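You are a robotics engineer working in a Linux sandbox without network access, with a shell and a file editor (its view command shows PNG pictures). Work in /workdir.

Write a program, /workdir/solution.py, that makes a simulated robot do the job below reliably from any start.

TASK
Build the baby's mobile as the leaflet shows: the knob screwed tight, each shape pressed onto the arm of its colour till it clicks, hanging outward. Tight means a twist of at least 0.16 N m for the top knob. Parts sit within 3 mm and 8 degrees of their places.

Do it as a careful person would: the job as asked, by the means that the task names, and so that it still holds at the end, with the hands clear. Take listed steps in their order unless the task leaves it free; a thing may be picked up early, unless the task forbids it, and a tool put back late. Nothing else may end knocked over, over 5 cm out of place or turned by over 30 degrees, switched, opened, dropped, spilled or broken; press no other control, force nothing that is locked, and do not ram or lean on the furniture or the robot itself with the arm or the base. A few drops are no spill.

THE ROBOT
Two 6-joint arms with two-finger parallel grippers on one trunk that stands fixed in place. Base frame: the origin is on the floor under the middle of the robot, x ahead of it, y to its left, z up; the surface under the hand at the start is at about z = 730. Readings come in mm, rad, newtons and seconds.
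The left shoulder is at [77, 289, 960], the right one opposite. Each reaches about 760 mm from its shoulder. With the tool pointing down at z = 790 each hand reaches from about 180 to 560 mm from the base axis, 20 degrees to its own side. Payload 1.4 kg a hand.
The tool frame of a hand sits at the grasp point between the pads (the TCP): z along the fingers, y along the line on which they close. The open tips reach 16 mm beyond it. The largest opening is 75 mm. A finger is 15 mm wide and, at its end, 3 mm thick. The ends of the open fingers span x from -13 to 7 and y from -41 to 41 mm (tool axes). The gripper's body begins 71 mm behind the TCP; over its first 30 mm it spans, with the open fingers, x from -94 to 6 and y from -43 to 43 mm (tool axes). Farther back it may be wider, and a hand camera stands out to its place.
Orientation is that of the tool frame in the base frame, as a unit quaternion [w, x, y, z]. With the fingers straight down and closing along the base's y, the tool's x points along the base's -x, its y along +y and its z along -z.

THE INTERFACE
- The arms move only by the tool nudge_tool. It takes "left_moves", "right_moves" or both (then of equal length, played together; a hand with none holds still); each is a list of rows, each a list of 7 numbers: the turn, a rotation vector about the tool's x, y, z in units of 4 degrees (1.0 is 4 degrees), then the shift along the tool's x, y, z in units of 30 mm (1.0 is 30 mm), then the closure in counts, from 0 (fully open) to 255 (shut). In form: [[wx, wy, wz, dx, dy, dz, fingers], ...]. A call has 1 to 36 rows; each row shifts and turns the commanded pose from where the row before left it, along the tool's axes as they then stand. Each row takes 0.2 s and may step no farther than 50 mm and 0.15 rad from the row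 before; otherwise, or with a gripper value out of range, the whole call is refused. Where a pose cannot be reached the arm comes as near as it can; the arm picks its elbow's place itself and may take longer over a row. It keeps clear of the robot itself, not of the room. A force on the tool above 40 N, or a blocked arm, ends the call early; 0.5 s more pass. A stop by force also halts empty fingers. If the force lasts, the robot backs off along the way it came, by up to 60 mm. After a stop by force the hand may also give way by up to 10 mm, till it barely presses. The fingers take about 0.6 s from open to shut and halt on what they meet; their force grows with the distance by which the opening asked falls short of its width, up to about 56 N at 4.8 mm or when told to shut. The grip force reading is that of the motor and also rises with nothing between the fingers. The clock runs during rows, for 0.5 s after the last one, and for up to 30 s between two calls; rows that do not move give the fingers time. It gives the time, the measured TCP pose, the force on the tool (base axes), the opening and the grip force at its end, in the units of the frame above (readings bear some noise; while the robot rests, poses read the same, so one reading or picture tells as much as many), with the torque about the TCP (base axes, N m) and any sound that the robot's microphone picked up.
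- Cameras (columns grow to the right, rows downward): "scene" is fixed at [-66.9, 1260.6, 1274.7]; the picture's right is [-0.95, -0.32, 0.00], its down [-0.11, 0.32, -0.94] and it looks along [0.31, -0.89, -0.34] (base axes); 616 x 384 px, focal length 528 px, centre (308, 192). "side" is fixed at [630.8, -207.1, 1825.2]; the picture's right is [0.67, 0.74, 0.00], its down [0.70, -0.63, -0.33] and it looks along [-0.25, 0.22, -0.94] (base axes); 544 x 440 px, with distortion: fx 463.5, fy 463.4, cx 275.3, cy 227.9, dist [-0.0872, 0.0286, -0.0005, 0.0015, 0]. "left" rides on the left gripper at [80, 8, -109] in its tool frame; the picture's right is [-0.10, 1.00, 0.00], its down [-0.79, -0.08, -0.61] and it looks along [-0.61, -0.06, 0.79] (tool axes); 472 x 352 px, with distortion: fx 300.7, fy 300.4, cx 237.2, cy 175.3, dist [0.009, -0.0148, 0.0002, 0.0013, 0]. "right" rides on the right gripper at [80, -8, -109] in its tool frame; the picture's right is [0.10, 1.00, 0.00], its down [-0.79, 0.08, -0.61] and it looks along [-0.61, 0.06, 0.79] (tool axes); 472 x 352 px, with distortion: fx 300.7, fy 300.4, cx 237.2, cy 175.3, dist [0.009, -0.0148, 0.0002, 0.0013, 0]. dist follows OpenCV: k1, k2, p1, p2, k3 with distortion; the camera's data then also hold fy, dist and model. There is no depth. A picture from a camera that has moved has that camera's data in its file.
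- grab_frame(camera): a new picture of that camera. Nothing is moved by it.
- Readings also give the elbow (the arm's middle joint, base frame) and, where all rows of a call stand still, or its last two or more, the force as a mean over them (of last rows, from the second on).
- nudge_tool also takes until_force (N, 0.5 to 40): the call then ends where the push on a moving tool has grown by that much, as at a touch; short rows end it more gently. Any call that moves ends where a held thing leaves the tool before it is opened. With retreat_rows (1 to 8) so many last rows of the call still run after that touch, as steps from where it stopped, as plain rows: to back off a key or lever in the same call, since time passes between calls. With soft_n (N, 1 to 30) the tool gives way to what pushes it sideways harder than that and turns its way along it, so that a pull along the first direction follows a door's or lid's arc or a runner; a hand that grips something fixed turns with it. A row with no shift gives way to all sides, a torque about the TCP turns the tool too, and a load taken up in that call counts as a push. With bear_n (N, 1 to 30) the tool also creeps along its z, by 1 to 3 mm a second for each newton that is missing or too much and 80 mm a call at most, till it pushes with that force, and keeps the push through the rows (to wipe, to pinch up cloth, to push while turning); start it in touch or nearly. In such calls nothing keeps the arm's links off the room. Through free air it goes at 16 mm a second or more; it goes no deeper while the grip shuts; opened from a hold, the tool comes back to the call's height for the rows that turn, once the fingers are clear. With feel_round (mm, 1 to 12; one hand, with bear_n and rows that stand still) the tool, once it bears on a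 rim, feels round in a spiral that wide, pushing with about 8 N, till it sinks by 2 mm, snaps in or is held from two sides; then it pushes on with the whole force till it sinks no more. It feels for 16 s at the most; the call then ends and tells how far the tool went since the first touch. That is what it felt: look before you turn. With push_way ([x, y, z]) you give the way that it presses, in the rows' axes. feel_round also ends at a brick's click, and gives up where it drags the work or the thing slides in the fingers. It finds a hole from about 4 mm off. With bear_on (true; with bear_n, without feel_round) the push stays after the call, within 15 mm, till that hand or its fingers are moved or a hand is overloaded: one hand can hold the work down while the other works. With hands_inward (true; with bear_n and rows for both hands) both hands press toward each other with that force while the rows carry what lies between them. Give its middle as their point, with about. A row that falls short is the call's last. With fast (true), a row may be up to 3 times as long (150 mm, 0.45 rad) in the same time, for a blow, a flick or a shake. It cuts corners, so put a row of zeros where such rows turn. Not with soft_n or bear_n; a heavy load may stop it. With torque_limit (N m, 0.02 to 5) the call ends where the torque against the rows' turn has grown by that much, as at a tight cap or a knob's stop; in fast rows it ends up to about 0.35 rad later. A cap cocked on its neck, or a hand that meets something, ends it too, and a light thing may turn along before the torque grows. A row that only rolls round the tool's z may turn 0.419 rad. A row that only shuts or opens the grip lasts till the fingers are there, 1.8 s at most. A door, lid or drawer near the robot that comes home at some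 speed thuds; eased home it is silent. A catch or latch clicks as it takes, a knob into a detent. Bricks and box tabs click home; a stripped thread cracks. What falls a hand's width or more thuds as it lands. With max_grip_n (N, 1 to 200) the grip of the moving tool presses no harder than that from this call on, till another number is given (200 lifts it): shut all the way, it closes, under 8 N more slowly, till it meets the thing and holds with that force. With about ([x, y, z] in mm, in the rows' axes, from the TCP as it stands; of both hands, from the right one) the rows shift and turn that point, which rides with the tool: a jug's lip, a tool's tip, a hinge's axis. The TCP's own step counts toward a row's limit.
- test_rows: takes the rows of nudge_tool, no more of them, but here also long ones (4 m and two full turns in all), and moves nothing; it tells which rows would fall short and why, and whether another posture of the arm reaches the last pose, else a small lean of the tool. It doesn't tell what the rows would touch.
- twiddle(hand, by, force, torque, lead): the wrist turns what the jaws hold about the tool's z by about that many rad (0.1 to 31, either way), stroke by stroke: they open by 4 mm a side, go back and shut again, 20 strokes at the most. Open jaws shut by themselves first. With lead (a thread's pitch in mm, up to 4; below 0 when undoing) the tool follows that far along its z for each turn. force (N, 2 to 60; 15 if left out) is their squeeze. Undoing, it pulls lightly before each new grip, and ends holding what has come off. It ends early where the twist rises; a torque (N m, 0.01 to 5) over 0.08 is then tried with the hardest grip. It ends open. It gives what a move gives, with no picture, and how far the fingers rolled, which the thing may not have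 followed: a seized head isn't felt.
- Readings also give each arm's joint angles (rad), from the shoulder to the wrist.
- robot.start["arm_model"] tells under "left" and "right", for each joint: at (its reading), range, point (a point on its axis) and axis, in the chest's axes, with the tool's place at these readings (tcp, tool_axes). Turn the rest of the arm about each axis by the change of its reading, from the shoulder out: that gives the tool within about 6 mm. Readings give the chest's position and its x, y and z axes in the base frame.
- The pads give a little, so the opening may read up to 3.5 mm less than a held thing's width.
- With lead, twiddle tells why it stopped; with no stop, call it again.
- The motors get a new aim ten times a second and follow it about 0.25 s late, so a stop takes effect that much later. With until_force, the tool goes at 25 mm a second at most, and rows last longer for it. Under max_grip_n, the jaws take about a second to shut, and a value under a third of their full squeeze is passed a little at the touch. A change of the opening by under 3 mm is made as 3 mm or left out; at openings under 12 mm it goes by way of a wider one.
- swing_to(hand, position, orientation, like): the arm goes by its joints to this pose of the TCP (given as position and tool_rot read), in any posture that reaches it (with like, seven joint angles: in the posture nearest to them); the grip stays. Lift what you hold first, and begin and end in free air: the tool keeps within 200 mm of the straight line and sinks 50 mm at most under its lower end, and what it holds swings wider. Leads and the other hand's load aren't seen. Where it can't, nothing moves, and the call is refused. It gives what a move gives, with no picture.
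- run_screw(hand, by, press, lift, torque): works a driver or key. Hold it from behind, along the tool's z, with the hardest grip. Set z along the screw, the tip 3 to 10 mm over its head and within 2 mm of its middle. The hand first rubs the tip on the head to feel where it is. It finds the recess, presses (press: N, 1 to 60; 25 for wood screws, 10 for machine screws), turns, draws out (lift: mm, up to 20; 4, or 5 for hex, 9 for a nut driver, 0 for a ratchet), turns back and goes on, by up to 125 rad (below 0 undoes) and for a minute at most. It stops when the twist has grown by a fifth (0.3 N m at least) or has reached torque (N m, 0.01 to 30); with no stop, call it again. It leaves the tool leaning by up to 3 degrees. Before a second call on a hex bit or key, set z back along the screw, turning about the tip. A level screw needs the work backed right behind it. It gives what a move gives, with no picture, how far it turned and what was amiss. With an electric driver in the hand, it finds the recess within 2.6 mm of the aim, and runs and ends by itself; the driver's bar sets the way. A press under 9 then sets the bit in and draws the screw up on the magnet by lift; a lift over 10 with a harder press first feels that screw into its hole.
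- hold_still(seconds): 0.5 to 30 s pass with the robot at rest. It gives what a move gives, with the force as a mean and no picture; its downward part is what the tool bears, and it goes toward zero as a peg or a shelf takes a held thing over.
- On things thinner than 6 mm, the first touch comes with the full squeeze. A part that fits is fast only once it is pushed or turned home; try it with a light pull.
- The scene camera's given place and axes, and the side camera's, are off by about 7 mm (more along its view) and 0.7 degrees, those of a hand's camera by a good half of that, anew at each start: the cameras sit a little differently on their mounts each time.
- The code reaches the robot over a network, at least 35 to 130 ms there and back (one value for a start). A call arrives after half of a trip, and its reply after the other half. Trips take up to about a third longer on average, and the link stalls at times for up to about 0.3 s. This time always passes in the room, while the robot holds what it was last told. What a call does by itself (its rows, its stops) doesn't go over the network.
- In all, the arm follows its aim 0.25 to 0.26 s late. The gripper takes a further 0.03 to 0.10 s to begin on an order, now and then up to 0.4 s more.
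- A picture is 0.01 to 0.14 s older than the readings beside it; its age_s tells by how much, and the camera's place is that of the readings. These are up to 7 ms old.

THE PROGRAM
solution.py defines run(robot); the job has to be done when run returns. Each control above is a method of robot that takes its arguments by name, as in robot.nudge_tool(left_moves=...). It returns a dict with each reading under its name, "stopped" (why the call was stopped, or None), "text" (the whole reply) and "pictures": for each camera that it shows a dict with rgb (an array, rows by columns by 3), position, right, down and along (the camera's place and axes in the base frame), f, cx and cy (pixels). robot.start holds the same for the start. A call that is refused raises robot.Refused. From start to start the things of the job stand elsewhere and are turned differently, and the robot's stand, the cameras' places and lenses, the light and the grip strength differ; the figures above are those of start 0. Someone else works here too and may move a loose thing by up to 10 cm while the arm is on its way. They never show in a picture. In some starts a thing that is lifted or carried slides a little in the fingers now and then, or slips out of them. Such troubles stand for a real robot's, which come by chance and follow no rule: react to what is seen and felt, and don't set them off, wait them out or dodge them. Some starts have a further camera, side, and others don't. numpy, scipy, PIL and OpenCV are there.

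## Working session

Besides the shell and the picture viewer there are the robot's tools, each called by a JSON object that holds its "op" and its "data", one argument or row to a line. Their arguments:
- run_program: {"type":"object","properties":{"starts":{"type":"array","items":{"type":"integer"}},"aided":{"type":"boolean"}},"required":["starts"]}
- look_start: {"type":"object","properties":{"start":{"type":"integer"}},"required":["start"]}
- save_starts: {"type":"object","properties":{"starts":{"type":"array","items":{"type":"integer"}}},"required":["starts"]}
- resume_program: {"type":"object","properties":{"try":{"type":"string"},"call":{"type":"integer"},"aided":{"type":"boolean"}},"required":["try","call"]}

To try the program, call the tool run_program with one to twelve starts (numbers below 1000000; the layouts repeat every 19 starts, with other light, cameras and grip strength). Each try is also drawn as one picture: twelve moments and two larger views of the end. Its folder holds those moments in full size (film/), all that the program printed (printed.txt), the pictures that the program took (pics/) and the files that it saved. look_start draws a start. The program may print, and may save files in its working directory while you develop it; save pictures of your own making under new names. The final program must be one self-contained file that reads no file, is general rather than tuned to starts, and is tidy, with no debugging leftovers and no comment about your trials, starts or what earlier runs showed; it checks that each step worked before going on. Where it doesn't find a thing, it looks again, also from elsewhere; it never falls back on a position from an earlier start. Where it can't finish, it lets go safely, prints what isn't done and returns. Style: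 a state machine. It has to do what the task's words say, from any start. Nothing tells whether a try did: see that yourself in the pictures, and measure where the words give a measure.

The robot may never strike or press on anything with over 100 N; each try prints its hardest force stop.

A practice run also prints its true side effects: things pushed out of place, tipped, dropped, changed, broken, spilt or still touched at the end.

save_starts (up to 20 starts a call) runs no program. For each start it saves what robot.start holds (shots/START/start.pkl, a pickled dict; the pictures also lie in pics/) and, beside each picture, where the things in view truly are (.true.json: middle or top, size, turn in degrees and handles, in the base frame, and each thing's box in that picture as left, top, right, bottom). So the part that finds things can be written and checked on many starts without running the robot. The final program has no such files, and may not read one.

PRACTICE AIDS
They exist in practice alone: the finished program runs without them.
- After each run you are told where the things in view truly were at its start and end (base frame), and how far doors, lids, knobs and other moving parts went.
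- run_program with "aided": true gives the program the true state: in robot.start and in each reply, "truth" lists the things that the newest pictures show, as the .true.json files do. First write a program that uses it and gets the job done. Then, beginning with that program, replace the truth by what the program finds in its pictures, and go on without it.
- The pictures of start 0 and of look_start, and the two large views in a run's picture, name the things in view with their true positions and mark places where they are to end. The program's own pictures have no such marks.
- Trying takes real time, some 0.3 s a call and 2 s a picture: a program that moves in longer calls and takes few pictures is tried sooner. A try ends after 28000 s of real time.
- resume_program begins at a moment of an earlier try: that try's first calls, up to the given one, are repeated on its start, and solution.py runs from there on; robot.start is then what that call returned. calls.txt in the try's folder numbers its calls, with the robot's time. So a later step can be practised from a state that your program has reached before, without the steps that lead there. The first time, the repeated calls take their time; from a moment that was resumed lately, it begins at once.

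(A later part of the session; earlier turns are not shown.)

```bash
cd /workdir && cat src/e_vis.py
```

```text
# ---------------------------------------------------------------------------------------------------------------------
# Seeing

# Hue in degrees, saturation and least brightness of each colour; a later entry overrides an earlier one.
PALETTE = [("green", (62, 148), (0.12, 1), 0.04), ("wood", (26, 52), (0.26, 1), 0.27), ("white", (-15, 75), (0, 0.26), 0.4),
           ("white", (-15, 345), (0, 0.12), 0.45), ("pink", (-15, 19), (0.17, 1), 0.2), ("red", (-15, 19), (0.62, 1), 0.12),
           ("orange", (19, 34), (0.66, 1), 0.2), ("yellow", (42.5, 60), (0.6, 1), 0.22), ("teal", (150, 186), (0.28, 1), 0.08),
           ("blue", (186, 235), (0.28, 1), 0.08), ("purple", (250, 345), (0.18, 1), 0.08)]
LAST_ROW = 262  # farther down, a hand's camera sees little but its own gripper
GAMMA = 1.0
RANDOM = np.random.default_rng(1)

Outline = namedtuple("Outline", "points round normals outer colours lengths share")
Match = namedtuple("Match", "pose information gradient support filled clean surprise length share")


class Picture:
    """A picture without its lens's distortion, with a colour's number for each pixel."""

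    def __init__(self, shot):
        self.focal = np.array([shot["f"], shot.get("fy", shot["f"])])
        self.centre = np.array([shot["cx"], shot["cy"]]) - 0.5
        lens = np.array([[self.focal[0], 0, self.centre[0]], [0, self.focal[1], self.centre[1]], [0, 0, 1]])
        rgb = np.asarray(shot["rgb"], np.float32) / 255
        maps = cv2.initUndistortRectifyMap(lens, np.array(shot.get("dist", [0.0] * 5)), None, lens, rgb.shape[1::-1],
                                           cv2.CV_32FC1)
        self.rgb = cv2.remap(rgb, *maps, cv2.INTER_CUBIC, borderMode=cv2.BORDER_REPLICATE).clip(0, 1)
        self.light = 255 * self.rgb ** GAMMA
        self.size = np.array([rgb.shape[1], LAST_ROW])
        hue, saturation, value = cv2.split(cv2.cvtColor(cv2.GaussianBlur(self.rgb, (0, 0), 0.7), cv2.COLOR_RGB2HSV))
        hue = (hue + 15) % 360 - 15
        self.labels = np.zeros(hue.shape, np.uint8)
        for colour, (hue0, hue1), (saturation0, saturation1), least in PALETTE:
            fits = (hue >= hue0) & (hue < hue1) & (saturation >= saturation0) & (saturation <= saturation1)
            self.labels[fits & (value > least)] = COLOURS.index(colour)
        self.blurs = {}

    def pixels(self, points):
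        return points[..., :2] / np.maximum(points[..., 2:], 1e-3) * self.focal + self.centre

    def rays(self, pixels):
        flat = (np.atleast_2d(pixels) - self.centre) / self.focal
        return np.column_stack([flat, np.ones(len(flat))])

    def shows(self, pixels, border=3):
        return ((pixels > border) & (pixels < self.size - 1 - border)).all(-1)

    def share_of(self, colours, pixels, blur):
        """How much there is of each colour round the pixel that goes with it; pixels is (tries, colours, 2)."""
        shares = np.zeros(pixels.shape[:2], np.float32)
        for colour in np.unique(colours):
            if (colour, blur) not in self.blurs:
                self.blurs[colour, blur] = cv2.GaussianBlur((self.labels == colour).astype(np.float32), (0, 0), blur)
            at = np.ascontiguousarray(pixels[:, colours == colour], np.float32)
            shares[:, colours == colour] = cv2.remap(self.blurs[colour, blur], at, None, cv2.INTER_LINEAR,
                                                     borderMode=cv2.BORDER_REPLICATE)
        return shares

    def project(self, outline, pose):
        """The outline's pixels, and how they move with a twist of the pose."""
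        seen = carried(pose, outline.points)
        by_point = np.concatenate([np.tile(np.eye(2), (len(seen), 1, 1)), -(seen[:, :2] / seen[:, 2:])[:, :, None]], 2)
        by_shift = by_point * (self.focal / seen[:, 2:])[:, :, None] @ pose[:3, :3]
        slopes = np.concatenate([by_shift, np.cross(outline.points[:, None], by_shift)], 2)
        slopes[outline.round, :, 5] = 0
        return self.pixels(seen), slopes

    def outline(self, model, pose, screens):
        """The samples of the model's edges that show in the picture; screens are meshes that may hide them."""
        seen = carried(pose, model.points)
        facing = np.einsum("nki,ni->nk", model.normals[model.sides], inverse(pose)[:3, 3] - model.points) > 0
        outer = facing[:, 0] != facing[:, 1]
        keep = np.flatnonzero((outer | (model.sharp & facing[:, 0])) & (seen[:, 2] > 15))
        keep = keep[first_hit(seen[keep, :2] / seen[keep, 2:], carried(pose, model.verts), model.faces) > seen[keep, 2] - 0.3]
        whole = max(1, outer[keep].sum())
        keep = keep[self.shows(self.pixels(seen[keep]))]
        for screen in screens:
            keep = keep[first_hit(seen[keep, :2] / seen[keep, 2:], *screen) > seen[keep, 2] - 1.0]
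        along = self.pixels(seen[keep] + model.steps[keep] @ pose[:3, :3].T) - self.pixels(seen[keep])
        lengths = norm(along, axis=1) + 1e-9
        normals = along[:, ::-1] * (1, -1) / lengths[:, None] * np.where(facing[keep, 0], -1, 1)[:, None]
        colours = model.colours[np.where(facing[keep, 0], model.sides[keep, 0], model.sides[keep, 1])]
        return Outline(model.points[keep], model.round[keep], normals, outer[keep], colours, np.minimum(lengths, 6),
                       outer[keep].sum() / whole)

    def edges(self, outline, pixels, reach):
        """For each sample, how far along its normal the likeliest edge lies, and that edge's contrast."""
        steps = np.arange(-np.ceil(2.5 * reach + 3), np.ceil(2.5 * reach + 3) + 0.1, 0.5)
        at = (pixels[:, None] + outline.normals[:, None] * steps[:, None]).astype(np.float32)
        aside = (0.8 * outline.normals[:, None, ::-1] * (1, -1)).astype(np.float32)
        profile = sum(cv2.remap(self.light, at + k * aside, None, cv2.INTER_CUBIC, borderMode=cv2.BORDER_REPLICATE)
                      for k in (-1, 0, 1)) / 3
        contrast = norm(profile[:, 4:] - profile[:, 2:-2], axis=2)[:, :-2]
        contrast = np.pad(contrast, ((0, 0), (3, 3)))
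        own = self.share_of(outline.colours, at.transpose(1, 0, 2), 0.6).T
        agreement = (0.3 + np.roll(own, 3, 1)) * (1.3 - np.roll(own, -3, 1))
        peaks = (contrast > np.roll(contrast, 1, 1)) & (contrast >= np.roll(contrast, -1, 1))
        score = peaks * np.sqrt(contrast) * np.exp(-0.5 * (steps / (1.3 * reach)) ** 2)
        best = (score * np.where(outline.outer[:, None], agreement, 1))[:, 4:-4].argmax(1) + 4
        before, top, after = (contrast[np.arange(len(best)), best + k] for k in (-1, 0, 1))
        offset = steps[best] + (0.25 * (before - after) / np.minimum(before - 2 * top + after, -1e-6)).clip(-0.5, 0.5)
        return offset, top * peaks[np.arange(len(best)), best]

    def search(self, model, pose, cov, screens):
        """Brings the model's silhouette roughly over the patch of its colours, within what cov allows."""
        guess, stiffness, reach = pose, np.linalg.inv(cov), None
        for blur in (16, 8, 4, 4, 2, 2):
            outline = self.outline(model, guess, screens)
            pick = np.flatnonzero(outline.outer)
            pick = pick[::len(pick) // 70 + 1]
            if len(pick) < 6:
                break
            pixels, slopes = (part[pick] for part in self.project(outline, guess))
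            motion = np.einsum("nki,nkj->ij", slopes, slopes) / (2 * len(pick))
            if np.trace(motion @ cov) < (0.8 * blur) ** 2:
                continue
            scatter = 1.7 * cov if reach is None else np.linalg.inv(stiffness + motion / reach ** 2)
            tries = RANDOM.standard_normal((500, 6)) @ np.linalg.cholesky(scatter).T * RANDOM.uniform(0.2, 1.2, (500, 1))
            tries[0] = 0
            at, step = pixels + np.einsum("nki,ti->tnk", slopes, tries), outline.normals[pick] * blur
            colours = outline.colours[pick]
            score = (self.share_of(colours, at - step, blur) - self.share_of(colours, at + step, blur)).mean(1)
            away = tries + between(pose, guess)
            score = 30 * score / max(score.max(), 0.02) - 0.5 * np.einsum("ti,ij,tj->t", away, stiffness, away)
            guess, reach = guess @ untwist(tries[np.argsort(score)[-4:]].mean(0)), 0.8 * blur
        return guess

    def match(self, model, pose, cov, screens):
        """Fits the model's edges to the picture's, from a pose with this covariance. None if too little of it shows."""
        cov = cov + spread(0.02, 0.02, 0.01, 0.01)
        guess, stiffness = self.search(model, pose, cov, screens), np.linalg.inv(cov)
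        for reach in (2.5, 1.8, 1.2, 0.9, 0.8):
            if reach in (2.5, 1.2):
                outline = self.outline(model, guess, screens)
                if outline.lengths[outline.outer].sum() < 30:
                    return None
            pixels, slopes = self.project(outline, guess)
            offset, contrast = self.edges(outline, pixels, reach)
            slopes = np.einsum("nk,nki->ni", outline.normals, slopes)
            trust = outline.lengths * np.clip((contrast - 2.5) / 12, 0, 1) * np.where(outline.outer, 1, 0.5 / reach)
            trust /= 0.35 ** 2 * max(6, trust.sum() / 35)
            away, step = between(pose, guess), np.zeros(6)
            for scale in (1.0, 0.6, 0.45):
                weights = trust / (1 + ((offset - slopes @ step) / (scale * reach)) ** 2)
                information = slopes.T @ (slopes * weights[:, None])
                step = np.linalg.solve(information + stiffness, slopes.T @ (weights * offset) - stiffness @ away)
            guess, offset = guess @ untwist(step), offset - slopes @ step
        counted = outline.lengths * outline.outer * (outline.colours != COLOURS.index("steel"))
        inside, outside = self.share_of(outline.colours, pixels + np.multiply.outer((-1.8, 2.5), outline.normals), 0.6)
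        support, filled, clean = (counted @ value / max(counted.sum(), 1) for value in
                                  ((np.abs(offset) < 0.9) & (contrast > 4), inside > 0.35, outside < 0.5))
        away = between(pose, guess)
        return Match(guess, information, -slopes.T @ (weights * offset), support, filled, clean,
                     away @ stiffness @ away, counted.sum(), outline.share)


def convincing(match, least=0.6):
    return match is not None and min(match.support, match.filled) >= least and match.surprise < 30


def merit(match):
    return 2 * match.support + match.filled + match.clean - 0.005 * match.surprise


def rest_doubt(world, name, pose):
    """How sure the height and tilt are of a thing that has been found to lie at about this pose."""
    points = carried(pose, MODELS[name].verts)
    level = np.ptp(world.ground(np.concatenate([points + (x, y, 0) for x in (-6, 6) for y in (-6, 6)]))) == 0
    if name in SHAPES or not level:
        return spread(40, 5, 10, 0.5 if name == "knob" else 30, pose[2, :3])
    return spread(40, 0.5, 0.5, 0.5 if name == "knob" and abs(pose[2, 2]) > 0.9 else 30, pose[2, :3])


class Sight:
    """One picture of a hand's camera, and what it tells the world."""

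    def __init__(self, world, side, shot):
        self.world, self.side, self.camera, self.picture = world, side, (side, "camera"), Picture(shot)
        self.matches, self.missed = {}, {}
        self.fingers = self.cover(side, self.gripper(side), self.gripper(side).faces)

    def gripper(self, side):
        return gripper_model(round(2 * self.world.opening[side]) / 2)

    def screens(self, name, pose):
        """The meshes, in the camera's frame, of all that may stand before a thing at this pose."""
        centre, radius = carried(pose, MODELS[name].middle), MODELS[name].radius
        others = [(other, MODELS[other]) for other in self.world.things() if other != name]
        screens, view = [], inverse(self.world.pose(self.camera))
        for other, model in others + [(side, self.gripper(side)) for side in SIDES]:
            place = view @ self.world.pose(other)
            middle = carried(place, model.middle)
            angles = [np.arcsin(r / norm(c)) if r < norm(c) else np.pi for c, r in ((centre, radius), (middle, model.radius))]
            if np.arccos(np.clip(unit(centre) @ unit(middle), -1, 1)) < sum(angles) + 0.05:
                screens.append((carried(place, model.verts), model.faces))
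        return screens

    def take(self, name, match):
        self.world.observe(self.camera, name, match.pose, match.information, match.gradient)
        self.matches[name] = match

    def calibrate_mount(self):
        """Measures the camera's seat on the hand from the outline of the empty fingers."""
        match = self.picture.match(self.gripper(self.side), self.world.relative(self.camera, self.side),
                                   self.world.doubt(self.camera, self.side), [])
        if match is not None and match.support > 0.55 and match.surprise < 30:
            self.take(self.side, match)

    def in_view(self, name):
        points = carried(self.world.relative(self.camera, name), MODELS[name].cloud[:150])
        return np.mean(self.picture.shows(self.picture.pixels(points)) & (points[:, 2] < 750))

    def compare(self, name, extra=0):
        pose = self.world.relative(self.camera, name)
        return self.picture.match(MODELS[name], pose, self.world.doubt(self.camera, name) + extra, self.screens(name, pose))

    def recapture(self, name, loose, cov):
        """Seeks a thing near its place, supposing that loose, which it is or belongs to, has shifted as cov says."""
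        to_thing = adjoint(self.world.relative(name, loose))
        match = self.compare(name, to_thing @ cov @ to_thing.T)
        if not convincing(match, 0.7):
            return False
        self.world.loosen(loose, cov)
        self.take(name, match)
        return True

    def on_plane(self, pixels, z):
        camera = self.world.pose(self.camera)
        rays = self.picture.rays(pixels) @ camera[:3, :3].T
        return camera[:3, 3] + rays * ((z - camera[2, 3]) / np.minimum(rays[:, 2], -1e-3))[:, None]

    def cover(self, key, model, faces):
        """The pixels that these faces of a model cover."""
        mask = np.zeros(self.picture.labels.shape, np.uint8)
        corners = carried(self.world.relative(self.camera, key), model.verts)[faces]
        for triangle in self.picture.pixels(corners[corners[:, :, 2].min(1) > 25]).round().astype(np.int32):
            cv2.fillConvexPoly(mask, triangle, 1)
        return mask > 0

    def patches(self, colour, but=None):
        """The patches of a colour that no known thing but one accounts for: pixels, middle and area of each."""
        mask = (self.picture.labels == colour) & ~self.fingers
        for name in self.world.things():
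            model = MODELS[name]
            if name != but and colour in model.colours and mask.any() and self.in_view(name) > 0:
                mask &= ~self.cover(name, model, model.faces[model.colours == colour])
        mask = cv2.morphologyEx(mask[:LAST_ROW].astype(np.uint8), cv2.MORPH_OPEN, np.ones((3, 3), np.uint8))
        count, numbers, stats, centres = cv2.connectedComponentsWithStats(mask)
        for k in np.flatnonzero(stats[1:, cv2.CC_STAT_AREA] >= 60) + 1:
            middle = self.on_plane(centres[k], BOARD_Z + 8)[0]
            depth = carried(inverse(self.world.pose(self.camera)), middle)[2]
            if depth < 640 and 150 < middle[0] < 860 and abs(middle[1]) < 800:
                area = stats[k, cv2.CC_STAT_AREA] * (depth / self.picture.focal[0]) ** 2
                yield np.argwhere(numbers == k)[:, ::-1], middle, area

    def guesses(self, name, patch):
        """Resting poses in which the thing would cover this patch, the best first: score, oddness and pose of each."""
        model, view = MODELS[name], inverse(self.world.pose(self.camera))
        cloud, colours = model.cloud[:220], model.colours[model.cloud_faces[:220]]
        own = colours == model.main_colour
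        anchor, spots = cloud[own].mean(0), patch[::len(patch) // 50 + 1]
        near = 1 + 2 * np.sqrt(len(patch) / own.sum())
        posts = carried(self.world.pose("board"), np.array([(x, y, POST_HEIGHT + 1) for x, y in POSTS]))
        tries = []
        for rank, rest in enumerate(model.rests()):
            height = carried(rest, anchor)[2]
            ground = self.world.ground(self.on_plane(patch.mean(0), BOARD_Z + height))[0]
            middle = self.on_plane(patch.mean(0), ground + height)[0]
            lying = frame(-anchor @ rest[:3, :3].T, rest[:3, :3])
            yaws = range(0, model.yaw_period if abs(rest[2, 2]) > 0.99 else 360, 10)
            tries.append((rest[2, 0] ** 2 < 0.7 if name in SHAPES else rank > 0,
                          [frame(middle) @ spin(UP, yaw) @ lying for yaw in yaws]))
        if name in SHAPES:
            middle = self.on_plane(patch.mean(0), posts[0, 2] + anchor[2])[0]
            tries += [(False, [frame(post) @ spin(UP, yaw) @ spin(LEFT, 5) for yaw in range(0, 360, 10)])
                      for post in posts if norm((post - middle)[:2]) < 55]
        found = []
        for odd, poses in tries:
            pixels = np.array([self.picture.pixels(carried(view @ pose, cloud)) for pose in poses])
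            columns, rows = np.clip(pixels, 0, self.picture.size - 1).astype(int).transpose(2, 0, 1)
            shown = self.picture.shows(pixels) & ~self.fingers[rows, columns]
            inside = np.sum(self.picture.share_of(colours, pixels, 1) * shown, 1) / (0.7 * shown.sum(1) + 0.3 * len(cloud))
            gaps = np.array([cKDTree(each[own]).query(spots)[0] for each in pixels])
            score = inside * np.exp(-(gaps / near) ** 2).mean(1)
            peaks = np.flatnonzero((score >= np.roll(score, 1)) & (score >= np.roll(score, -1)))
            found += [(score[k] - 0.03 * odd, odd, poses[k]) for k in peaks[np.argsort(-score[peaks])[:2]]]
        return sorted(found, key=lambda guess: -guess[0])

    def find(self, name, to_beat=0.0):
        """Seeks a loose part anywhere in the picture, and enters it in the world if it is there."""
        model, view, best = MODELS[name], inverse(self.world.pose(self.camera)), None
        least, most = PATCH_AREAS[kind(name)]
        for patch, _, area in self.patches(model.main_colour, name):
            guesses = self.guesses(name, patch) if least < area < most else []
            for score, odd, pose in guesses[:5]:
                if score < max(0.3, 0.75 * guesses[0][0]):
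                    break
                cov = spread(4, 7, 10 if name in SHAPES else 4, 12 if model.yaw_period < 360 else 8, pose[2, :3])
                match = self.picture.match(model, view @ pose, cov, self.screens(name, view @ pose))
                if convincing(match, 0.78) and match.share > 0.6 and match.clean > 0.6:
                    if merit(match) - 0.1 * odd > to_beat:
                        to_beat, best = merit(match) - 0.1 * odd, (pose, match)
        if best is not None:
            pose, match = best
            self.world.add(name, None, pose, rest_doubt(self.world, name, pose))
            self.take(name, match)
        return best is not None

    def follow(self, name):
        """Refines a known thing's pose, and seeks it again if it has moved. Notes it as missed if it ought to show."""
        world, match = self.world, self.compare(name) if self.in_view(name) > 0.08 else None
        if match is None:
            return
        loose = name in PARTS and world.parent[name] is None and not world.children(name)
        if convincing(match):
            doubtful = loose and match.support < 0.85 and match.share > 0.7
            if not (doubtful and self.find(name, merit(match) + 0.15)):
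                self.take(name, match)
        elif match.share > 0.25 and match.length > 70:
            root = world.root(name)
            up = world.pose(root)[2, :3]
            if world.parent[root] in SIDES:
                found = self.recapture(name, root, spread(5, 5, 12, 12))
            elif loose:
                found = self.find(name) or self.recapture(name, name, spread(8, 3, 8, 15, up))
            else:
                found = name != "board" and self.recapture(name, root, spread(6, 0.5, 0.7, 8, up))
            if not found:
                self.missed[name] = match

    def study(self, skip=()):
        """Follows all known things, the surest first, and seeks the parts that aren't known."""
        for name in sorted(self.world.things(), key=lambda n: (n != "board", np.trace(self.world.doubt(self.camera, n)))):
            if name not in skip:
                self.follow(name)
        for name, match in self.missed.items():
            loose = name in PARTS and self.world.parent[name] is None and not self.world.children(name)
            if loose and match.filled < 0.45 and match.share > 0.45:
                self.world.forget(name)
        for name in PARTS:
            if name not in self.world:
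                self.find(name)


# The least and the most that each kind of part shows of its main colour, in square mm.
PATCH_AREAS = {"foot": (6000, 24000), "mast": (1500, 9000), "disc": (350, 3600), "arm": (500, 3600), "knob": (300, 1500),
               "shape": (250, 4500)}
```

```bash
cd /workdir && cat src/f_plan.py src/g_move.py; cat dev/r.sh dev/dbg.py dev/t1.py
```

```text
# ---------------------------------------------------------------------------------------------------------------------
# Keeping clear

STAND = np.array([-300.0, -460.0, 790.0]), np.array([165.0, 460.0, 858.0])
LEVERS = np.array([700, 700, 520, 320, 260, 170])  # how far a joint may move any point of the arm, for each rad
FAR = 60.0


class Pieces:
    """A union of convex pieces, each given by its corners."""

    def __init__(self, pieces):
        planes = [np.unique(ConvexHull(corners).equations.round(3), axis=0) for corners in pieces]
        self.corners, self.planes = np.concatenate(pieces), np.concatenate(planes)
        self.starts = np.cumsum([0] + [len(each) for each in planes[:-1]])

    def distance(self, points):
        return np.maximum.reduceat(self.planes[:, :3] @ points.T + self.planes[:, 3:], self.starts).min(0)


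def build_gripper():
    sections = finger_sections(0, 1)
    root = np.concatenate([sections[0], sections[0] - (0, 0, 14), sections[1]])
    finger = Pieces([np.concatenate(sections[2:]), np.concatenate(sections[1:3]) - (3, 0, 0), root])
    camera = put(frame((66, 0, -114), LEFT * 38 * DEGREE), box(-13, 13, -19, 19, -13, 13))
    body = [box(-96, 11, -51, 51, -109, -57), put(shift(-44), cylinder(31, -200, -90, 8)), camera,
            box(-20, 66, -12, 12, -126, -110)]
    return finger, Pieces([solid[0] for solid in body])


FINGER_PIECES, BODY_PIECES = build_gripper()


def finger_distance(points, opening):
    """How far points of the tool frame are from the fingers."""
    return FINGER_PIECES.distance(np.column_stack([points[:, 0], np.abs(points[:, 1]) - opening / 2, points[:, 2]]))


def gripper_distance(points, opening):
    return np.minimum(finger_distance(points, opening), BODY_PIECES.distance(points))


def gripper_corners(opening):
    finger = FINGER_PIECES.corners + (0, opening / 2, 0)
    return np.concatenate([finger, finger * (1, -1, 1), BODY_PIECES.corners])


def link_balls(points, axes, sign):
    """Centres of balls that cover an arm from its shoulder to its wrist, and their radii."""
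    lines = [np.linspace(points[k], points[k + 1], count, endpoint=False) for k, count in ((1, 5), (2, 6), (3, 2))]
    centres = np.vstack(lines + [points[4], points[4] + 55 * sign * axes[4]])
    return centres, np.array([55.0] * 9 + [48.0] * 2 + [42.0] * 4)


class Obstacles:
    """All that one arm has to keep clear of, with what it holds; poses may put things elsewhere, or nowhere."""

    def __init__(self, world, side, poses=None, other_arm=True):
        self.world, self.side, self.load = world, side, None
        poses = {name: world.pose(name) for name in world.things()} | (poses or {})
        clouds, balls = [], [(centre[None], np.array([radius])) for centre, radius in world.clutter]
        for name, pose in poses.items():
            holder = world.parent[world.root(name)] if name in world else None
            if pose is not None and holder != side and (other_arm or holder is None):
                shell = MODELS[name].shell
                clouds.append(carried(pose, shell[shell[:, 2] > 1] if name == "board" else shell))
        for name in world.children(side):
            self.hold(name, world.value[name])
        if other_arm:
            other = OTHER[side]
            points, axes, tool = world.chain(other, world.joints[other])
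            clouds.append(carried(tool, gripper_model(round(world.opening[other])).shell))
            balls += [link_balls(points, axes, SIDES[other]),
                      (carried(tool, np.array([(66.0, 0, -114), (20, 0, -118), (-82, 0, -100)])), np.array([24.0, 20, 25]))]
        self.points = np.concatenate(clouds)
        self.tree = cKDTree(self.points)
        self.centres = np.concatenate([centres for centres, _ in balls] + [[(0, 0, 0)]])
        self.radii = np.concatenate([radii for _, radii in balls] + [[0]])

    def hold(self, name, pose):
        """From now on the hand carries this thing at this pose of the tool frame; None empties it."""
        shell = None if name is None else MODELS[name].shell
        self.load = None if name is None else carried(pose, shell[::len(shell) // 250 + 1])

    def off_ground(self, points):
        return points[:, 2] - self.world.ground(points)

    def off_fixed(self, points):
        """Distance from the robot's stand, from clutter and from the other arm's links."""
        stand = norm(np.maximum(np.maximum(STAND[0] - points, points - STAND[1]), 0), axis=1)
        return np.minimum(stand, (norm(points[:, None] - self.centres, axis=2) - self.radii).min(1))

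    def gaps(self, joints, opening):
        """The least gaps of the gripper to the ground, of the gripper to things, of the rest of the arm and of its load."""
        points, axes, tool = self.world.chain(self.side, joints)
        corners = carried(tool, gripper_corners(opening))
        near = carried(inverse(tool), self.points)
        near = near[(np.abs(near - (-8, 0, -92)) < np.array([92, 65, 108]) + FAR / 2).all(1)]
        gripper = min(gripper_distance(near, opening).min(initial=FAR / 2),
                      (gripper_distance(carried(inverse(tool), self.centres), opening) - self.radii).min())
        centres, radii = link_balls(points, axes, SIDES[self.side])
        links = np.minimum(self.tree.query(centres, distance_upper_bound=120)[0], self.off_ground(centres))
        links = np.minimum(links, self.off_fixed(centres)) - radii
        rest, load = min(links[1:].min(), self.off_fixed(corners).min()), FAR
        if self.load is not None:
            held = carried(tool, self.load)
            load = min(self.tree.query(held, distance_upper_bound=FAR)[0].min(), self.off_ground(held).min(),
                       self.off_fixed(held).min())
        return np.array([self.off_ground(corners).min(), gripper, rest, load])

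    def spare(self, joints, opening, margins):
        """By how much the gaps exceed these margins."""
        return (self.gaps(joints, opening) - margins).min() if leeway(joints) > -0.03 else -FAR

    def free(self, start, end, opening, margins):
        """Whether the joints can go straight from start to end."""
        length, done = LEVERS @ np.abs(end - start) + 1e-6, 0.0
        while done < length:
            spare = self.spare(start + (end - start) * done / length, opening, margins)
            if spare < 0:
                return False
            done += 1.6 * (spare + max(2.0, 0.7 * margins.min()))
        return True

    def route(self, start, end, opening, margin=14.0):
        """Waypoints in joint space from start to end, or None. Two trees grow toward each other, then get pruned."""
        margins = np.minimum(margin, np.minimum(self.gaps(start, opening), self.gaps(end, opening)) - 1)
        if self.free(start, end, opening, margins):
            return [start, end]
        trees = [[[start]], [[end]]]
        for attempt in range(260):
            growing, other = trees[attempt % 2], trees[1 - attempt % 2]
            aim = start + (end - start) * RANDOM.uniform(-0.1, 1.1) + (0, -0.25, -0.1, 0.2, 0, 0)
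            aim = np.clip(aim + RANDOM.normal(0, 0.15 + attempt / 400, 6), LOWEST + 0.05, HIGHEST - 0.05)
            branch = min(growing, key=lambda path: LEVERS @ np.abs(path[-1] - aim))
            for part in (1, 0.4, 0.15):
                tip = branch[-1] + part * (aim - branch[-1])
                if self.spare(tip, opening, margins) > 0 and self.free(tip, branch[-1], opening, margins):
                    growing.append(branch + [tip])
                    partner = min(other, key=lambda path: LEVERS @ np.abs(path[-1] - tip))
                    if self.free(tip, partner[-1], opening, margins):
                        path = growing[-1] + partner[::-1]
                        return self.pruned(path if attempt % 2 == 0 else path[::-1], opening, margins)
                    break
        return None

    def pruned(self, path, opening, margins):
        for _ in range(2):
            fine = np.concatenate([np.linspace(a, b, 3, endpoint=False) for a, b in zip(path, path[1:])] + [path[-1:]])
            path, k = [fine[0]], 0
            while k < len(fine) - 1:
                k = next((j for j in range(len(fine) - 1, k + 1, -1) if self.free(fine[k], fine[j], opening, margins)), k + 1)
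                path.append(fine[k])
            path = path[::-1]
        return path


# ---------------------------------------------------------------------------------------------------------------------
# Grasps

Grasps = namedtuple("Grasps", "tools widths pinches costs")
FINGER_PLAY = 5.0  # how far each finger stands off a thing before and after it is gripped
# For each kind of part: the point that is pinched, the width there, the azimuths of the fingers' line, and a cost.
EVERY_15 = range(0, 360, 15)
PINCHES = {
    "foot": [((0, 0, 35), 44.4, EVERY_15, 0)],
    "mast": [((0, 0, z), width, range(start, 360, 60), cost + abs(z - 95) / 80)
             for z in (70, 95, 120, 145) for width, start, cost in ((20.1, 0, 0), (23.2, 30, 0.3))],
    "disc": [((0, 0, 4.5), 52, EVERY_15, 0)],
    "arm": [((0, 0, 5), 32.4, (60, 120, 240, 300), 0)] + [((x, 0, 5), 17.8, (90, 270), 0.4) for x in (-34, 34)],
    "knob": [((0, 0, 12), 29.2, EVERY_15, 0)],
    "shape": [((0, 0, 8), 18, (90 + turn, 270 + turn), abs(turn) / 60) for turn in (0, -20, 20, -40, 40)]}
# Where on the pads the pinched point may lie (x and z in the tool frame), and a cost.
PAD_POINTS = [(0, 7, 0), (0, 10, 0.1), (1, 13, 0.3), (3, 8, 0.3), (4, 12, 0.5)]


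def kind(name):
    return "arm" if name in ARMS else "shape" if name in SHAPES else name


@lru_cache(maxsize=None)
def grasps_of(name):
    """The tool's poses in the part's frame at which only the pads touch it."""
    shell, found = MODELS[name].shell[::2], []
    for point, width, azimuths, cost in PINCHES[kind(name)]:
        for azimuth in azimuths:
            for pitch in EVERY_15:
                for x, z, pad_cost in PAD_POINTS:
                    tool = frame(point) @ spin(UP, azimuth - 90) @ spin(LEFT, pitch) @ shift(-x, 0, -z)
                    near = carried(inverse(tool), shell)
                    if BODY_PIECES.distance(near[::3]).min() > 6 and min(
                            finger_distance(near, width + extra).min() for extra in (1.6, 2 * FINGER_PLAY)) > 0.3:
                        found.append((tool, width, point, cost + pad_cost))
    return Grasps(*(np.array(column, float) for column in zip(*found)))


def posture_cost(joints):
    """Grows as the joints near their limits; infinite beyond them."""
    room = leeway(joints)
    return np.where(room > 0.05, 0.08 / np.maximum(room, 0.05), np.inf)


def lowest_point(tools, width):
    """For poses of the tool, the height of the gripper's lowest point."""
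    return (tools[..., 2, :3] @ gripper_corners(width + 2 * FINGER_PLAY).T).min(-1) + tools[..., 2, 3]


# ---------------------------------------------------------------------------------------------------------------------
# Moving

# How far each joint trails its command while it moves, and how far it stands off it on average.
LAG = np.array([1.0, 4.0, 2.0, 9.0, 10.0, 12.0]) / 1000
DROOP = np.array([0.0, 0.0, -4.0, 0.0, 0.0, 0.0]) / 1000


class Setback(Exception):
    """A step has gone wrong, and the state machine has to take stock."""


class Cell:
    """The robot's two hands and what they know of the world."""

    def __init__(self, robot):
        self.robot, self.world = robot, World()
        self.take(robot.start)
        self.hands = {side: Hand(self, side) for side in SIDES}

    def take(self, reply):
        self.reply = reply
        for side in SIDES:
            self.world.read(side, arm_joints(side, self.read_pose(side)), max(0.0, reply[side + "_opening"]))
        return reply

    def read_pose(self, side):
        w, x, y, z = self.reply[side + "_tool_rot"]
        return frame(self.reply[side + "_position"], Rotation.from_quat([x, y, z, w]).as_matrix())


class Hand:
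    def __init__(self, cell, side):
        self.cell, self.world, self.side = cell, cell.world, side
        self.command, self.closure, self.heading = cell.read_pose(side), 0, np.zeros(6)

    @property
    def pose(self):
        return self.world.pose(self.side)

    @property
    def joints(self):
        return self.world.joints[self.side]

    @property
    def opening(self):
        return self.world.opening[self.side]

    @property
    def force(self):
        reply = self.cell.reply
        return np.array(reply.get(self.side + "_mean force", reply[self.side + "_force"]), float)

    def play(self, poses, rest=1, **options):
        """Sends the command through these poses, one a row, and lets it rest for some rows."""
        poses = [self.command] + list(poses)
        poses += poses[-1:] * rest
        steps = [between(a, b) for a, b in zip(poses, poses[1:])]
        rows = [[*(step[3:] / (4 * DEGREE)).round(5).tolist(), *(step[:3] / 30).round(5).tolist(), self.closure]
                for step in steps]
        for first in range(0, len(rows), 36):
            reply = self.cell.take(self.cell.robot.nudge_tool(**{self.side + "_moves": rows[first:first + 36]}, **options))
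            if reply["stopped"]:
                self.command = self.cell.read_pose(self.side)
                raise Setback(f"the {self.side} hand was stopped: {reply['stopped']}")
        self.command = poses[-1]
        return reply

    def aim(self, joints, coming_from):
        """The command with which the joints come to rest at these readings."""
        self.heading = np.where(np.abs(joints - coming_from) > LAG / 2, np.sign(joints - coming_from), self.heading)
        return joints + DROOP + 0.8 * LAG * self.heading

    def travel(self, joints, margin=14.0):
        """Goes to these joint readings by a route that keeps clear of everything."""
        path = Obstacles(self.world, self.side).route(self.joints, joints, self.opening, margin)
        if path is None:
            raise Setback(f"no way for the {self.side} hand")
        path = [arm_joints(self.side, self.command)] + path[1:-1] + [self.aim(joints, path[-2])]
        pace = 60 if self.world.children(self.side) else 85
        poses = []
        for start, end in zip(path, path[1:]):
            count = int(max(2, LEVERS @ np.abs(end - start) / pace))
            while True:
                parts = np.linspace(0, 1, count + 1)
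                leg = [tool_pose(self.side, start + (end - start) * part) for part in
                       0.5 * parts + 0.25 * (1 - np.cos(np.pi * parts))]
                steps = np.array([between(a, b) for a, b in zip(leg, leg[1:])])
                if norm(steps[:, :3], axis=1).max() < 45 and norm(steps[:, 3:], axis=1).max() < 0.14:
                    break
                count += 1
            poses += leg[1:]
        self.play(poses)

    def glide(self, command, step=12.0, **options):
        """Takes the command straight to another one, by this many mm a row."""
        change = between(self.command, command)
        count = int(max(norm(change[:3]) / step, norm(change[3:]) / (step / 200))) + 1
        return self.play([self.command @ untwist(change * k / count) for k in range(1, count + 1)], **options)

    def line(self, pose, step=12.0, **options):
        """Goes straight to a true pose."""
        joints = self.world.joints_for(self.side, pose)
        if leeway(joints) < -0.03:
            raise Setback(f"out of the {self.side} hand's reach")
        return self.glide(tool_pose(self.side, self.aim(joints, self.joints)), step, **options)

    def settle(self, pose, point=(0, 0, 0), within=0.8, degrees=0.8, tries=6):
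        """Corrects the command till a point of the tool frame is where the true pose has it. Gives the error left."""
        point = np.asarray(point, float)
        for attempt in range(tries + 1):
            points, axes, tool = self.world.chain(self.side, self.joints)
            error = carried(pose, point) - carried(tool, point)
            askew = norm(between(tool, pose)[3:]) > degrees * DEGREE and attempt < tries - 2
            if attempt == tries or (norm(error * (1, 1, 0.6)) < within and not askew):
                return error
            if askew:
                change = self.world.joints_for(self.side, pose) - self.joints
            else:
                levers = np.cross(axes[:3], carried(tool, point) - points[:3])
                change = np.append(np.linalg.solve(levers @ levers.T + 900 * np.eye(3), levers @ error), np.zeros(3))
            heading = np.where(np.abs(change) > LAG / 4, np.sign(change), self.heading)
            change, self.heading = 0.9 * change + 0.7 * LAG * (heading - self.heading), heading
            if np.isnan(change).any():
                raise Setback(f"out of the {self.side} hand's reach")
            self.glide(tool_pose(self.side, arm_joints(self.side, self.command) + change))

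    def open(self, opening=FULL_OPENING):
        closure = int(np.clip(round(255 * (1 - opening / FULL_OPENING)), 0, 255))
        if closure != self.closure:
            self.closure = closure
            self.play([], rest=2)

    def grip(self, newtons=200):
        self.closure = 255
        self.play([], rest=5, max_grip_n=newtons)

    def sight(self):
        return Sight(self.world, self.side, self.cell.robot.grab_frame(camera=self.side)["pictures"][self.side])

    def look(self, skip=()):
        sight = self.sight()
        sight.study(skip)
        return sight

    def vantage(self, target, distances, direction=UP, within=60, avoid=(), row=75):
        """Joint readings from which the camera has a clear view of a point, from near a direction; None if there are none."""
        world, mount = self.world, self.world.value[self.side, "camera"]
        count = 1500
        ways = RANDOM.normal(size=(8 * count, 3))
        ways /= norm(ways, axis=1, keepdims=True)
        ways = ways[ways @ unit(direction) > np.cos(within * DEGREE)][:count]
        rolls = np.cross(ways, RANDOM.normal(size=ways.shape))
        rolls /= norm(rolls, axis=1, keepdims=True)
        eyes = np.tile(np.eye(4), (len(ways), 1, 1))
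        eyes[:, :3, :3] = np.stack([rolls, np.cross(rolls, ways), -ways], 2)
        lengths = RANDOM.uniform(*distances, len(ways))
        eyes[:, :3, 3] = target + ways * lengths[:, None]
        tools = eyes @ spin(AHEAD, np.degrees(np.arctan((row - 175) / 300))) @ inverse(mount)
        joints = world.rough_joints(self.side, tools)
        cost = (posture_cost(joints) + np.abs(np.nan_to_num(joints) - self.joints) @ LEVERS / 1200 + lengths / distances[0]
                + 1.5 * np.arccos(ways @ unit(direction)) / (within * DEGREE))
        for way in avoid:
            cost += 3 * np.maximum(0, np.abs(ways @ unit(way)) - 0.5)
        obstacles = Obstacles(world, self.side)
        for k in np.argsort(cost)[:min(120, np.isfinite(cost).sum())]:
            line = target + ways[k] * np.arange(45, lengths[k] - 30, 8)[:, None]
            if obstacles.tree.query(line)[0].min() > 7 and obstacles.off_fixed(line).min() > 5:
                if obstacles.spare(joints[k], self.opening, np.array([20, 20, 22, 20])) > 0:
                    return world.joints_for(self.side, tools[k])
        return None


#!/bin/bash
# r.sh script args : run dev script on top of the sources
cd /workdir; f=$1; shift; t=/tmp/t_$(basename $f)_$$.py; cat src/[a-z]_*.py dev/dbg.py $f > $t; OMP_NUM_THREADS=1 OPENBLAS_NUM_THREADS=1 python3 $t "$@"
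import pickle,time,sys
sys.path.insert(0,'/workdir')
np.set_printoptions(precision=2,suppress=True,linewidth=200)
TRUE={'foot':'weighted foot','mast':'mobile mast','disc':'hub disc','knob':'top knob','board':'green project board','leaflet':'baby mobile leaflet'}
TRUE.update({n:n.replace('/',' and ') for n in ARMS});TRUE.update({n:f'{c} hanging {n}' for n,c in SHAPES.items()})
def overlay(s,scale=2,names=None,crop=None):
    im=cv2.resize((255*s.picture.rgb[:LAST_ROW+20,:,::-1]**.8).astype(np.uint8),None,fx=scale,fy=scale,interpolation=cv2.INTER_CUBIC)
    for n in names or s.world.things():
        T=s.world.relative(s.camera,n);o=s.picture.outline(MODELS[n],T,s.screens(n,T))
        if len(o.points)==0: continue
        for u,k in zip(s.picture.pixels(carried(T,o.points)),o.outer):
            cv2.circle(im,tuple(np.round((u+.5)*scale-.5).astype(int).tolist()),1 if scale>2.5 else 0,((255,0,255) if k else (255,255,0)) if n in s.matches else (0,0,255),-1)
    if crop: im=im[int(crop[1]*scale):int(crop[3]*scale),int(crop[0]*scale):int(crop[2]*scale)]
    return im
PAL=np.array([(0,0,0),(0,90,0),(110,170,210),(255,255,255),(180,160,255),(0,0,255),(0,130,255),(0,255,255),(170,200,0),(255,80,0),(200,0,150),(128,128,128)],np.uint8)
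def mstr(m): return 'None' if m is None else 's%.2f f%.2f c%.2f x%.0f L%.0f sh%.2f'%m[3:]
def middle_of(w,n): return carried(w.pose(n),MODELS[n].middle)
from mont import mont
def rd(w,o):
    for side in SIDES:
        q=o[side+'_tool_rot'];w.read(side,arm_joints(side,frame(o[side+'_position'],Rotation.from_quat([*q[1:],q[0]]).as_matrix())),o[side+'_opening'])
def replay(run,show=(),verbose=(),upto=999):
    L=pickle.load(open(f'runs/{run}/log.pkl','rb'));w=World();ims=[];n=0;cal={s:0 for s in SIDES};stat=[]
    for i,e in enumerate(L):
        if e[0]=='go': rd(w,e[4]);continue
        T={t['name']:t for t in e[4]['truth']};n+=1
        if n>upto: break
        if 'board' not in w:
            b=T[TRUE['board']];w.add('board',None,frame((b['centre'][0]+8,b['centre'][1]-8,739),UP*(b['yaw']+1)*DEGREE),spread(15,.01,.01,2))
        t0=time.time();s=Sight(w,e[1],e[4]['pictures'][e[1]])
        if cal[e[1]]<2: s.calibrate_mount();cal[e[1]]+=1;print('mount',mstr(s.matches.get(e[1])))
        had=set(w.things());s.study();out=[f'MISS {n} {mstr(m)}' for n,m in s.missed.items()]+[f'FOUND {n} {mstr(s.matches[n])} up{w.pose(n)[2,:3]}' for n in set(w.things())-had]
        stat+=[(n,1,*m[3:]) for n,m in s.matches.items()]
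        if out: print(n,e[1],'%.1fs'%(time.time()-t0),'; '.join(out))
        if n in show: ims+=[overlay(s,1.3),cv2.resize(PAL[s.picture.labels[:282]],None,fx=1.3,fy=1.3,interpolation=0)]
        last=T
    B=last[TRUE['board']];G=frame((*B['centre'][:2],739),UP*B['yaw']*DEGREE)@inverse(w.pose('board'))
    print('; '.join(f"{n} {carried(G,middle_of(w,n))-last[TRUE[n]]['centre']}" for n in w.things() if TRUE[n] in last and n!='board'))
    if ims: mont(ims,'v/a.png',3 if len(ims)%3==0 else 2)
    return w,stat
if __name__=='__main__':
    w,stat=replay(sys.argv[1],eval(sys.argv[2]),upto=int(sys.argv[3]))
    for n in w.things():
        a=np.array([x[2:] for x in stat if x[0]==n]);
        if len(a): print(n,len(a),np.median(a,0)[:4],np.percentile(a,10,0)[:3])
```

View /workdir/start0/pics/000_side.png

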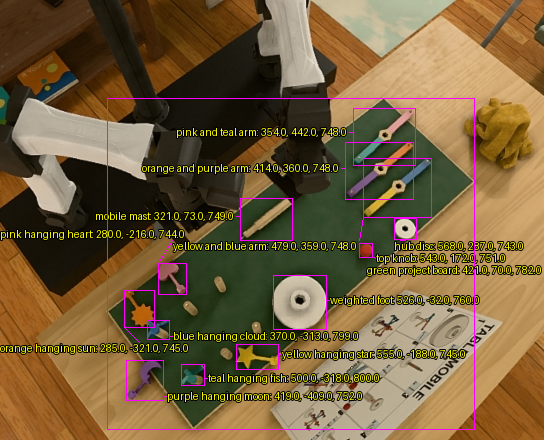

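View /workdir/start0/pics/000_scene.png

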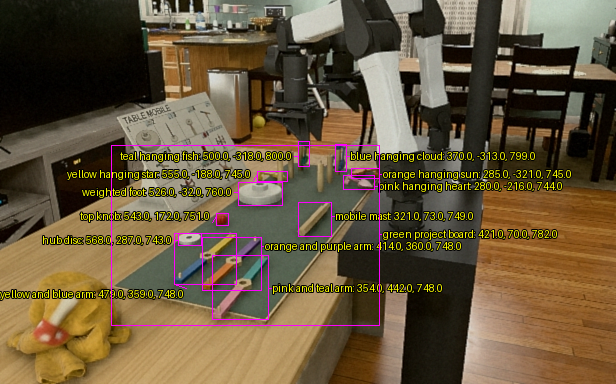

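```bash
cd /workdir && df -h . | tail -1; du -sh runs; ls runs; ls runs/007_start13 runs/007_start13/pics | head -30; head -8 runs/007_start13/calls.txt; cat dev/e3.py; python3 - <<'E'
import pickle
L=pickle.load(open('runs/004_start3/log.pkl','rb'))
for e in L[:2]:
    print(e[0],[k for k in e[4]], list(e[4].get('pictures',{})))
print(L[0][4]['text'][:1500])
print([e for e in L if e[0]!='go'][0][4]['truth'][:3])
E
```

```text
/dev/vda        252G  1.8G   80G   3% /
315M	runs
002_start13
003_start13
004_start13
004_start18
004_start3
005_start3
006_start3
007_start13
runs/007_start13:
calls.txt
film
film.png
log.pkl
pics
printed.txt
solution.py

runs/007_start13/pics:
000_left.json
000_left.png
000_right.json
000_right.png
000_scene.json
000_scene.png
000_side.json
000_side.png
005_left.json
005_left.png
007_left.json
007_left.png
009_left.json
009_left.png
012_left.json
012_left.png
014_left.json
014_left.png
016_left.json
016_left.png
1 1.8 s nudge_tool
2 3.8 s nudge_tool
3 5.4 s nudge_tool
4 5.5 s grab_frame
5 7.3 s nudge_tool
6 7.4 s grab_frame
7 9.2 s nudge_tool
8 9.3 s grab_frame
PTS=np.array([[0,40,16],[0,-40,16],[-94,45,-71],[-94,-45,-71],[6,80,-80],[6,-80,-80],[-94,80,-80],[-94,-80,-80],[95,0,-109],[80,0,-90],[-44,0,-200],[-44,0,-166]],float)
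def okpose(A,p,B):
    X=p+PTS@B.T
    return X[:,2].min()>865 and X[:,0].min()>170 and X[:,0].max()<590 and margin(ik(A.side,p,B))>0.05
def run(robot):
    L=Arm(robot,'left'); R=Arm(robot,'right'); L.v=R.v=False
    T=truth(robot.start); rng=np.random.default_rng(int(abs(T['top knob']['centre'][0])))
    c=lambda n:np.array(T[n]['centre'])
    park={'left':([200,480,1000],DOWN),'right':([200,-480,1000],DOWN)}
    for A,O in ((L,R),(R,L)):
        O.goj(*park[O.side]); n=0
        tg=[c('weighted foot')*.5+c('mobile mast')*.5+[0,60*SG[A.side],0],c('weighted foot')+[0,50*SG[A.side],0]]+([c('orange and purple arm')+[0,-50,0]] if A is L else [])
        while n<36:
            t=tg[n%len(tg)]+rng.normal(0,20,3)*[1,1,0]
            p,B=A.view(t,rng.uniform(250,400),rng.uniform(-180,180),rng.uniform(-25,55),row=100)
            B=B@Rz(rng.uniform(-30,30)); t0,C=camT(A.side); p=t-B@C@unit([0,-.25,1])*rng.uniform(250,400)-B@t0
            if not okpose(A,p,B): continue
            q=ik(A.side,p,B);q0=ik(A.side,A.p,A.R)
            if n and not all(okpose(A,*fk(A.side,q0+(q-q0)*k/10)) for k in range(1,10)): continue
            A.goq(q,still=1); A.pic(); n+=1
            if n%9==0:
                for sgn in (1,-1):
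                    dq=sgn*0.09*np.array([1,-1,1,-1,1,1])*rng.choice([-1,1],6) if sgn>0 else -dq
                    if margin(q+dq)>0: A.goq(q+dq); A.goq(q,still=1); A.pic()
    dump()
go ['stopped', 'text', 'clock', 'left_position', 'left_tool_rot', 'left_force', 'left_wrist_torque', 'left_opening', 'left_finger_force', 'left_joint angles', 'left_elbow', 'right_position', 'right_tool_rot', 'right_force', 'right_wrist_torque', 'right_opening', 'right_finger_force', 'right_joint angles', 'right_elbow', "right joints allow a turn about the tool's z of", 'chest position', 'chest axes', 'truth', 'pictures'] []
go ['stopped', 'text', 'clock', 'left_position', 'left_tool_rot', 'left_force', 'left_wrist_torque', 'left_opening', 'left_finger_force', 'left_joint angles', 'left_elbow', 'right_position', 'right_tool_rot', 'right_force', 'right_wrist_torque', 'right_opening', 'right_finger_force', 'right_joint angles', 'right_elbow', "left joints allow a turn about the tool's z of", 'chest position', 'chest axes', 'truth', 'pictures'] []
clock: 3.4
left_position: [329.4, 218.2, 993.7]
left_tool_rot: [0.002, 0.004, 1.0, -0.004]
left_force: [-1.1, -0.5, -0.5]
left_wrist_torque: [-0.02, -0.01, 0.02]
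left_opening: 74.9
left_finger_force: 0.0
left_joint angles: [0.253, 0.192, 0.0, 1.559, 1.384, 1.562, 0.244]
left_elbow: [128.0, 281.7, 1219.1]
right_position: [196.5, -477.2, 998.9]
right_tool_rot: [-0.004, 0.013, 1.0, 0.001]
right_force: [2.7, -2.5, 1.7]
right_wrist_torque: [0.06, 0.04, -0.07]
right_opening: 74.9
right_finger_force: 0.0
right_joint angles: [-0.777, -0.061, 0.0, 1.812, 1.4, 1.574, -0.75]
right_elbow: [63.0, -303.0, 1222.9]
right joints allow a turn about the tool's z of: [3.142, -1.222]
chest position: [-0.0, 0.0, 959.8]
chest axes: [[1.0, 0.0, 0.0], [0.0, 1.0, 0.0], [0.0, 0.0, 1.0]]
[{'name': 'weighted foot', 'centre': [527.0, 101.0, 760.0], 'size': [124.0, 124.0, 42.0], 'yaw': -84.0, 'tilt': 0, 'foot_top_z': [739.0, 781.0]}, {'name': 'mobile mast', 'centre': [327.0, 118.0, 749.0], 'size': [20.0, 23.0, 210.0], 'yaw': 117.0, 'tilt': 90, 'foot_top_z': [739.0, 759.0]}, {'name': 'hub disc', 'centre': [582.0, 327.0, 743.0], 'size': [52.0, 52.0, 8.0], 'yaw': -23.0, 'tilt': 0, 'foot_top_z': [739.0, 747.0]}]
```

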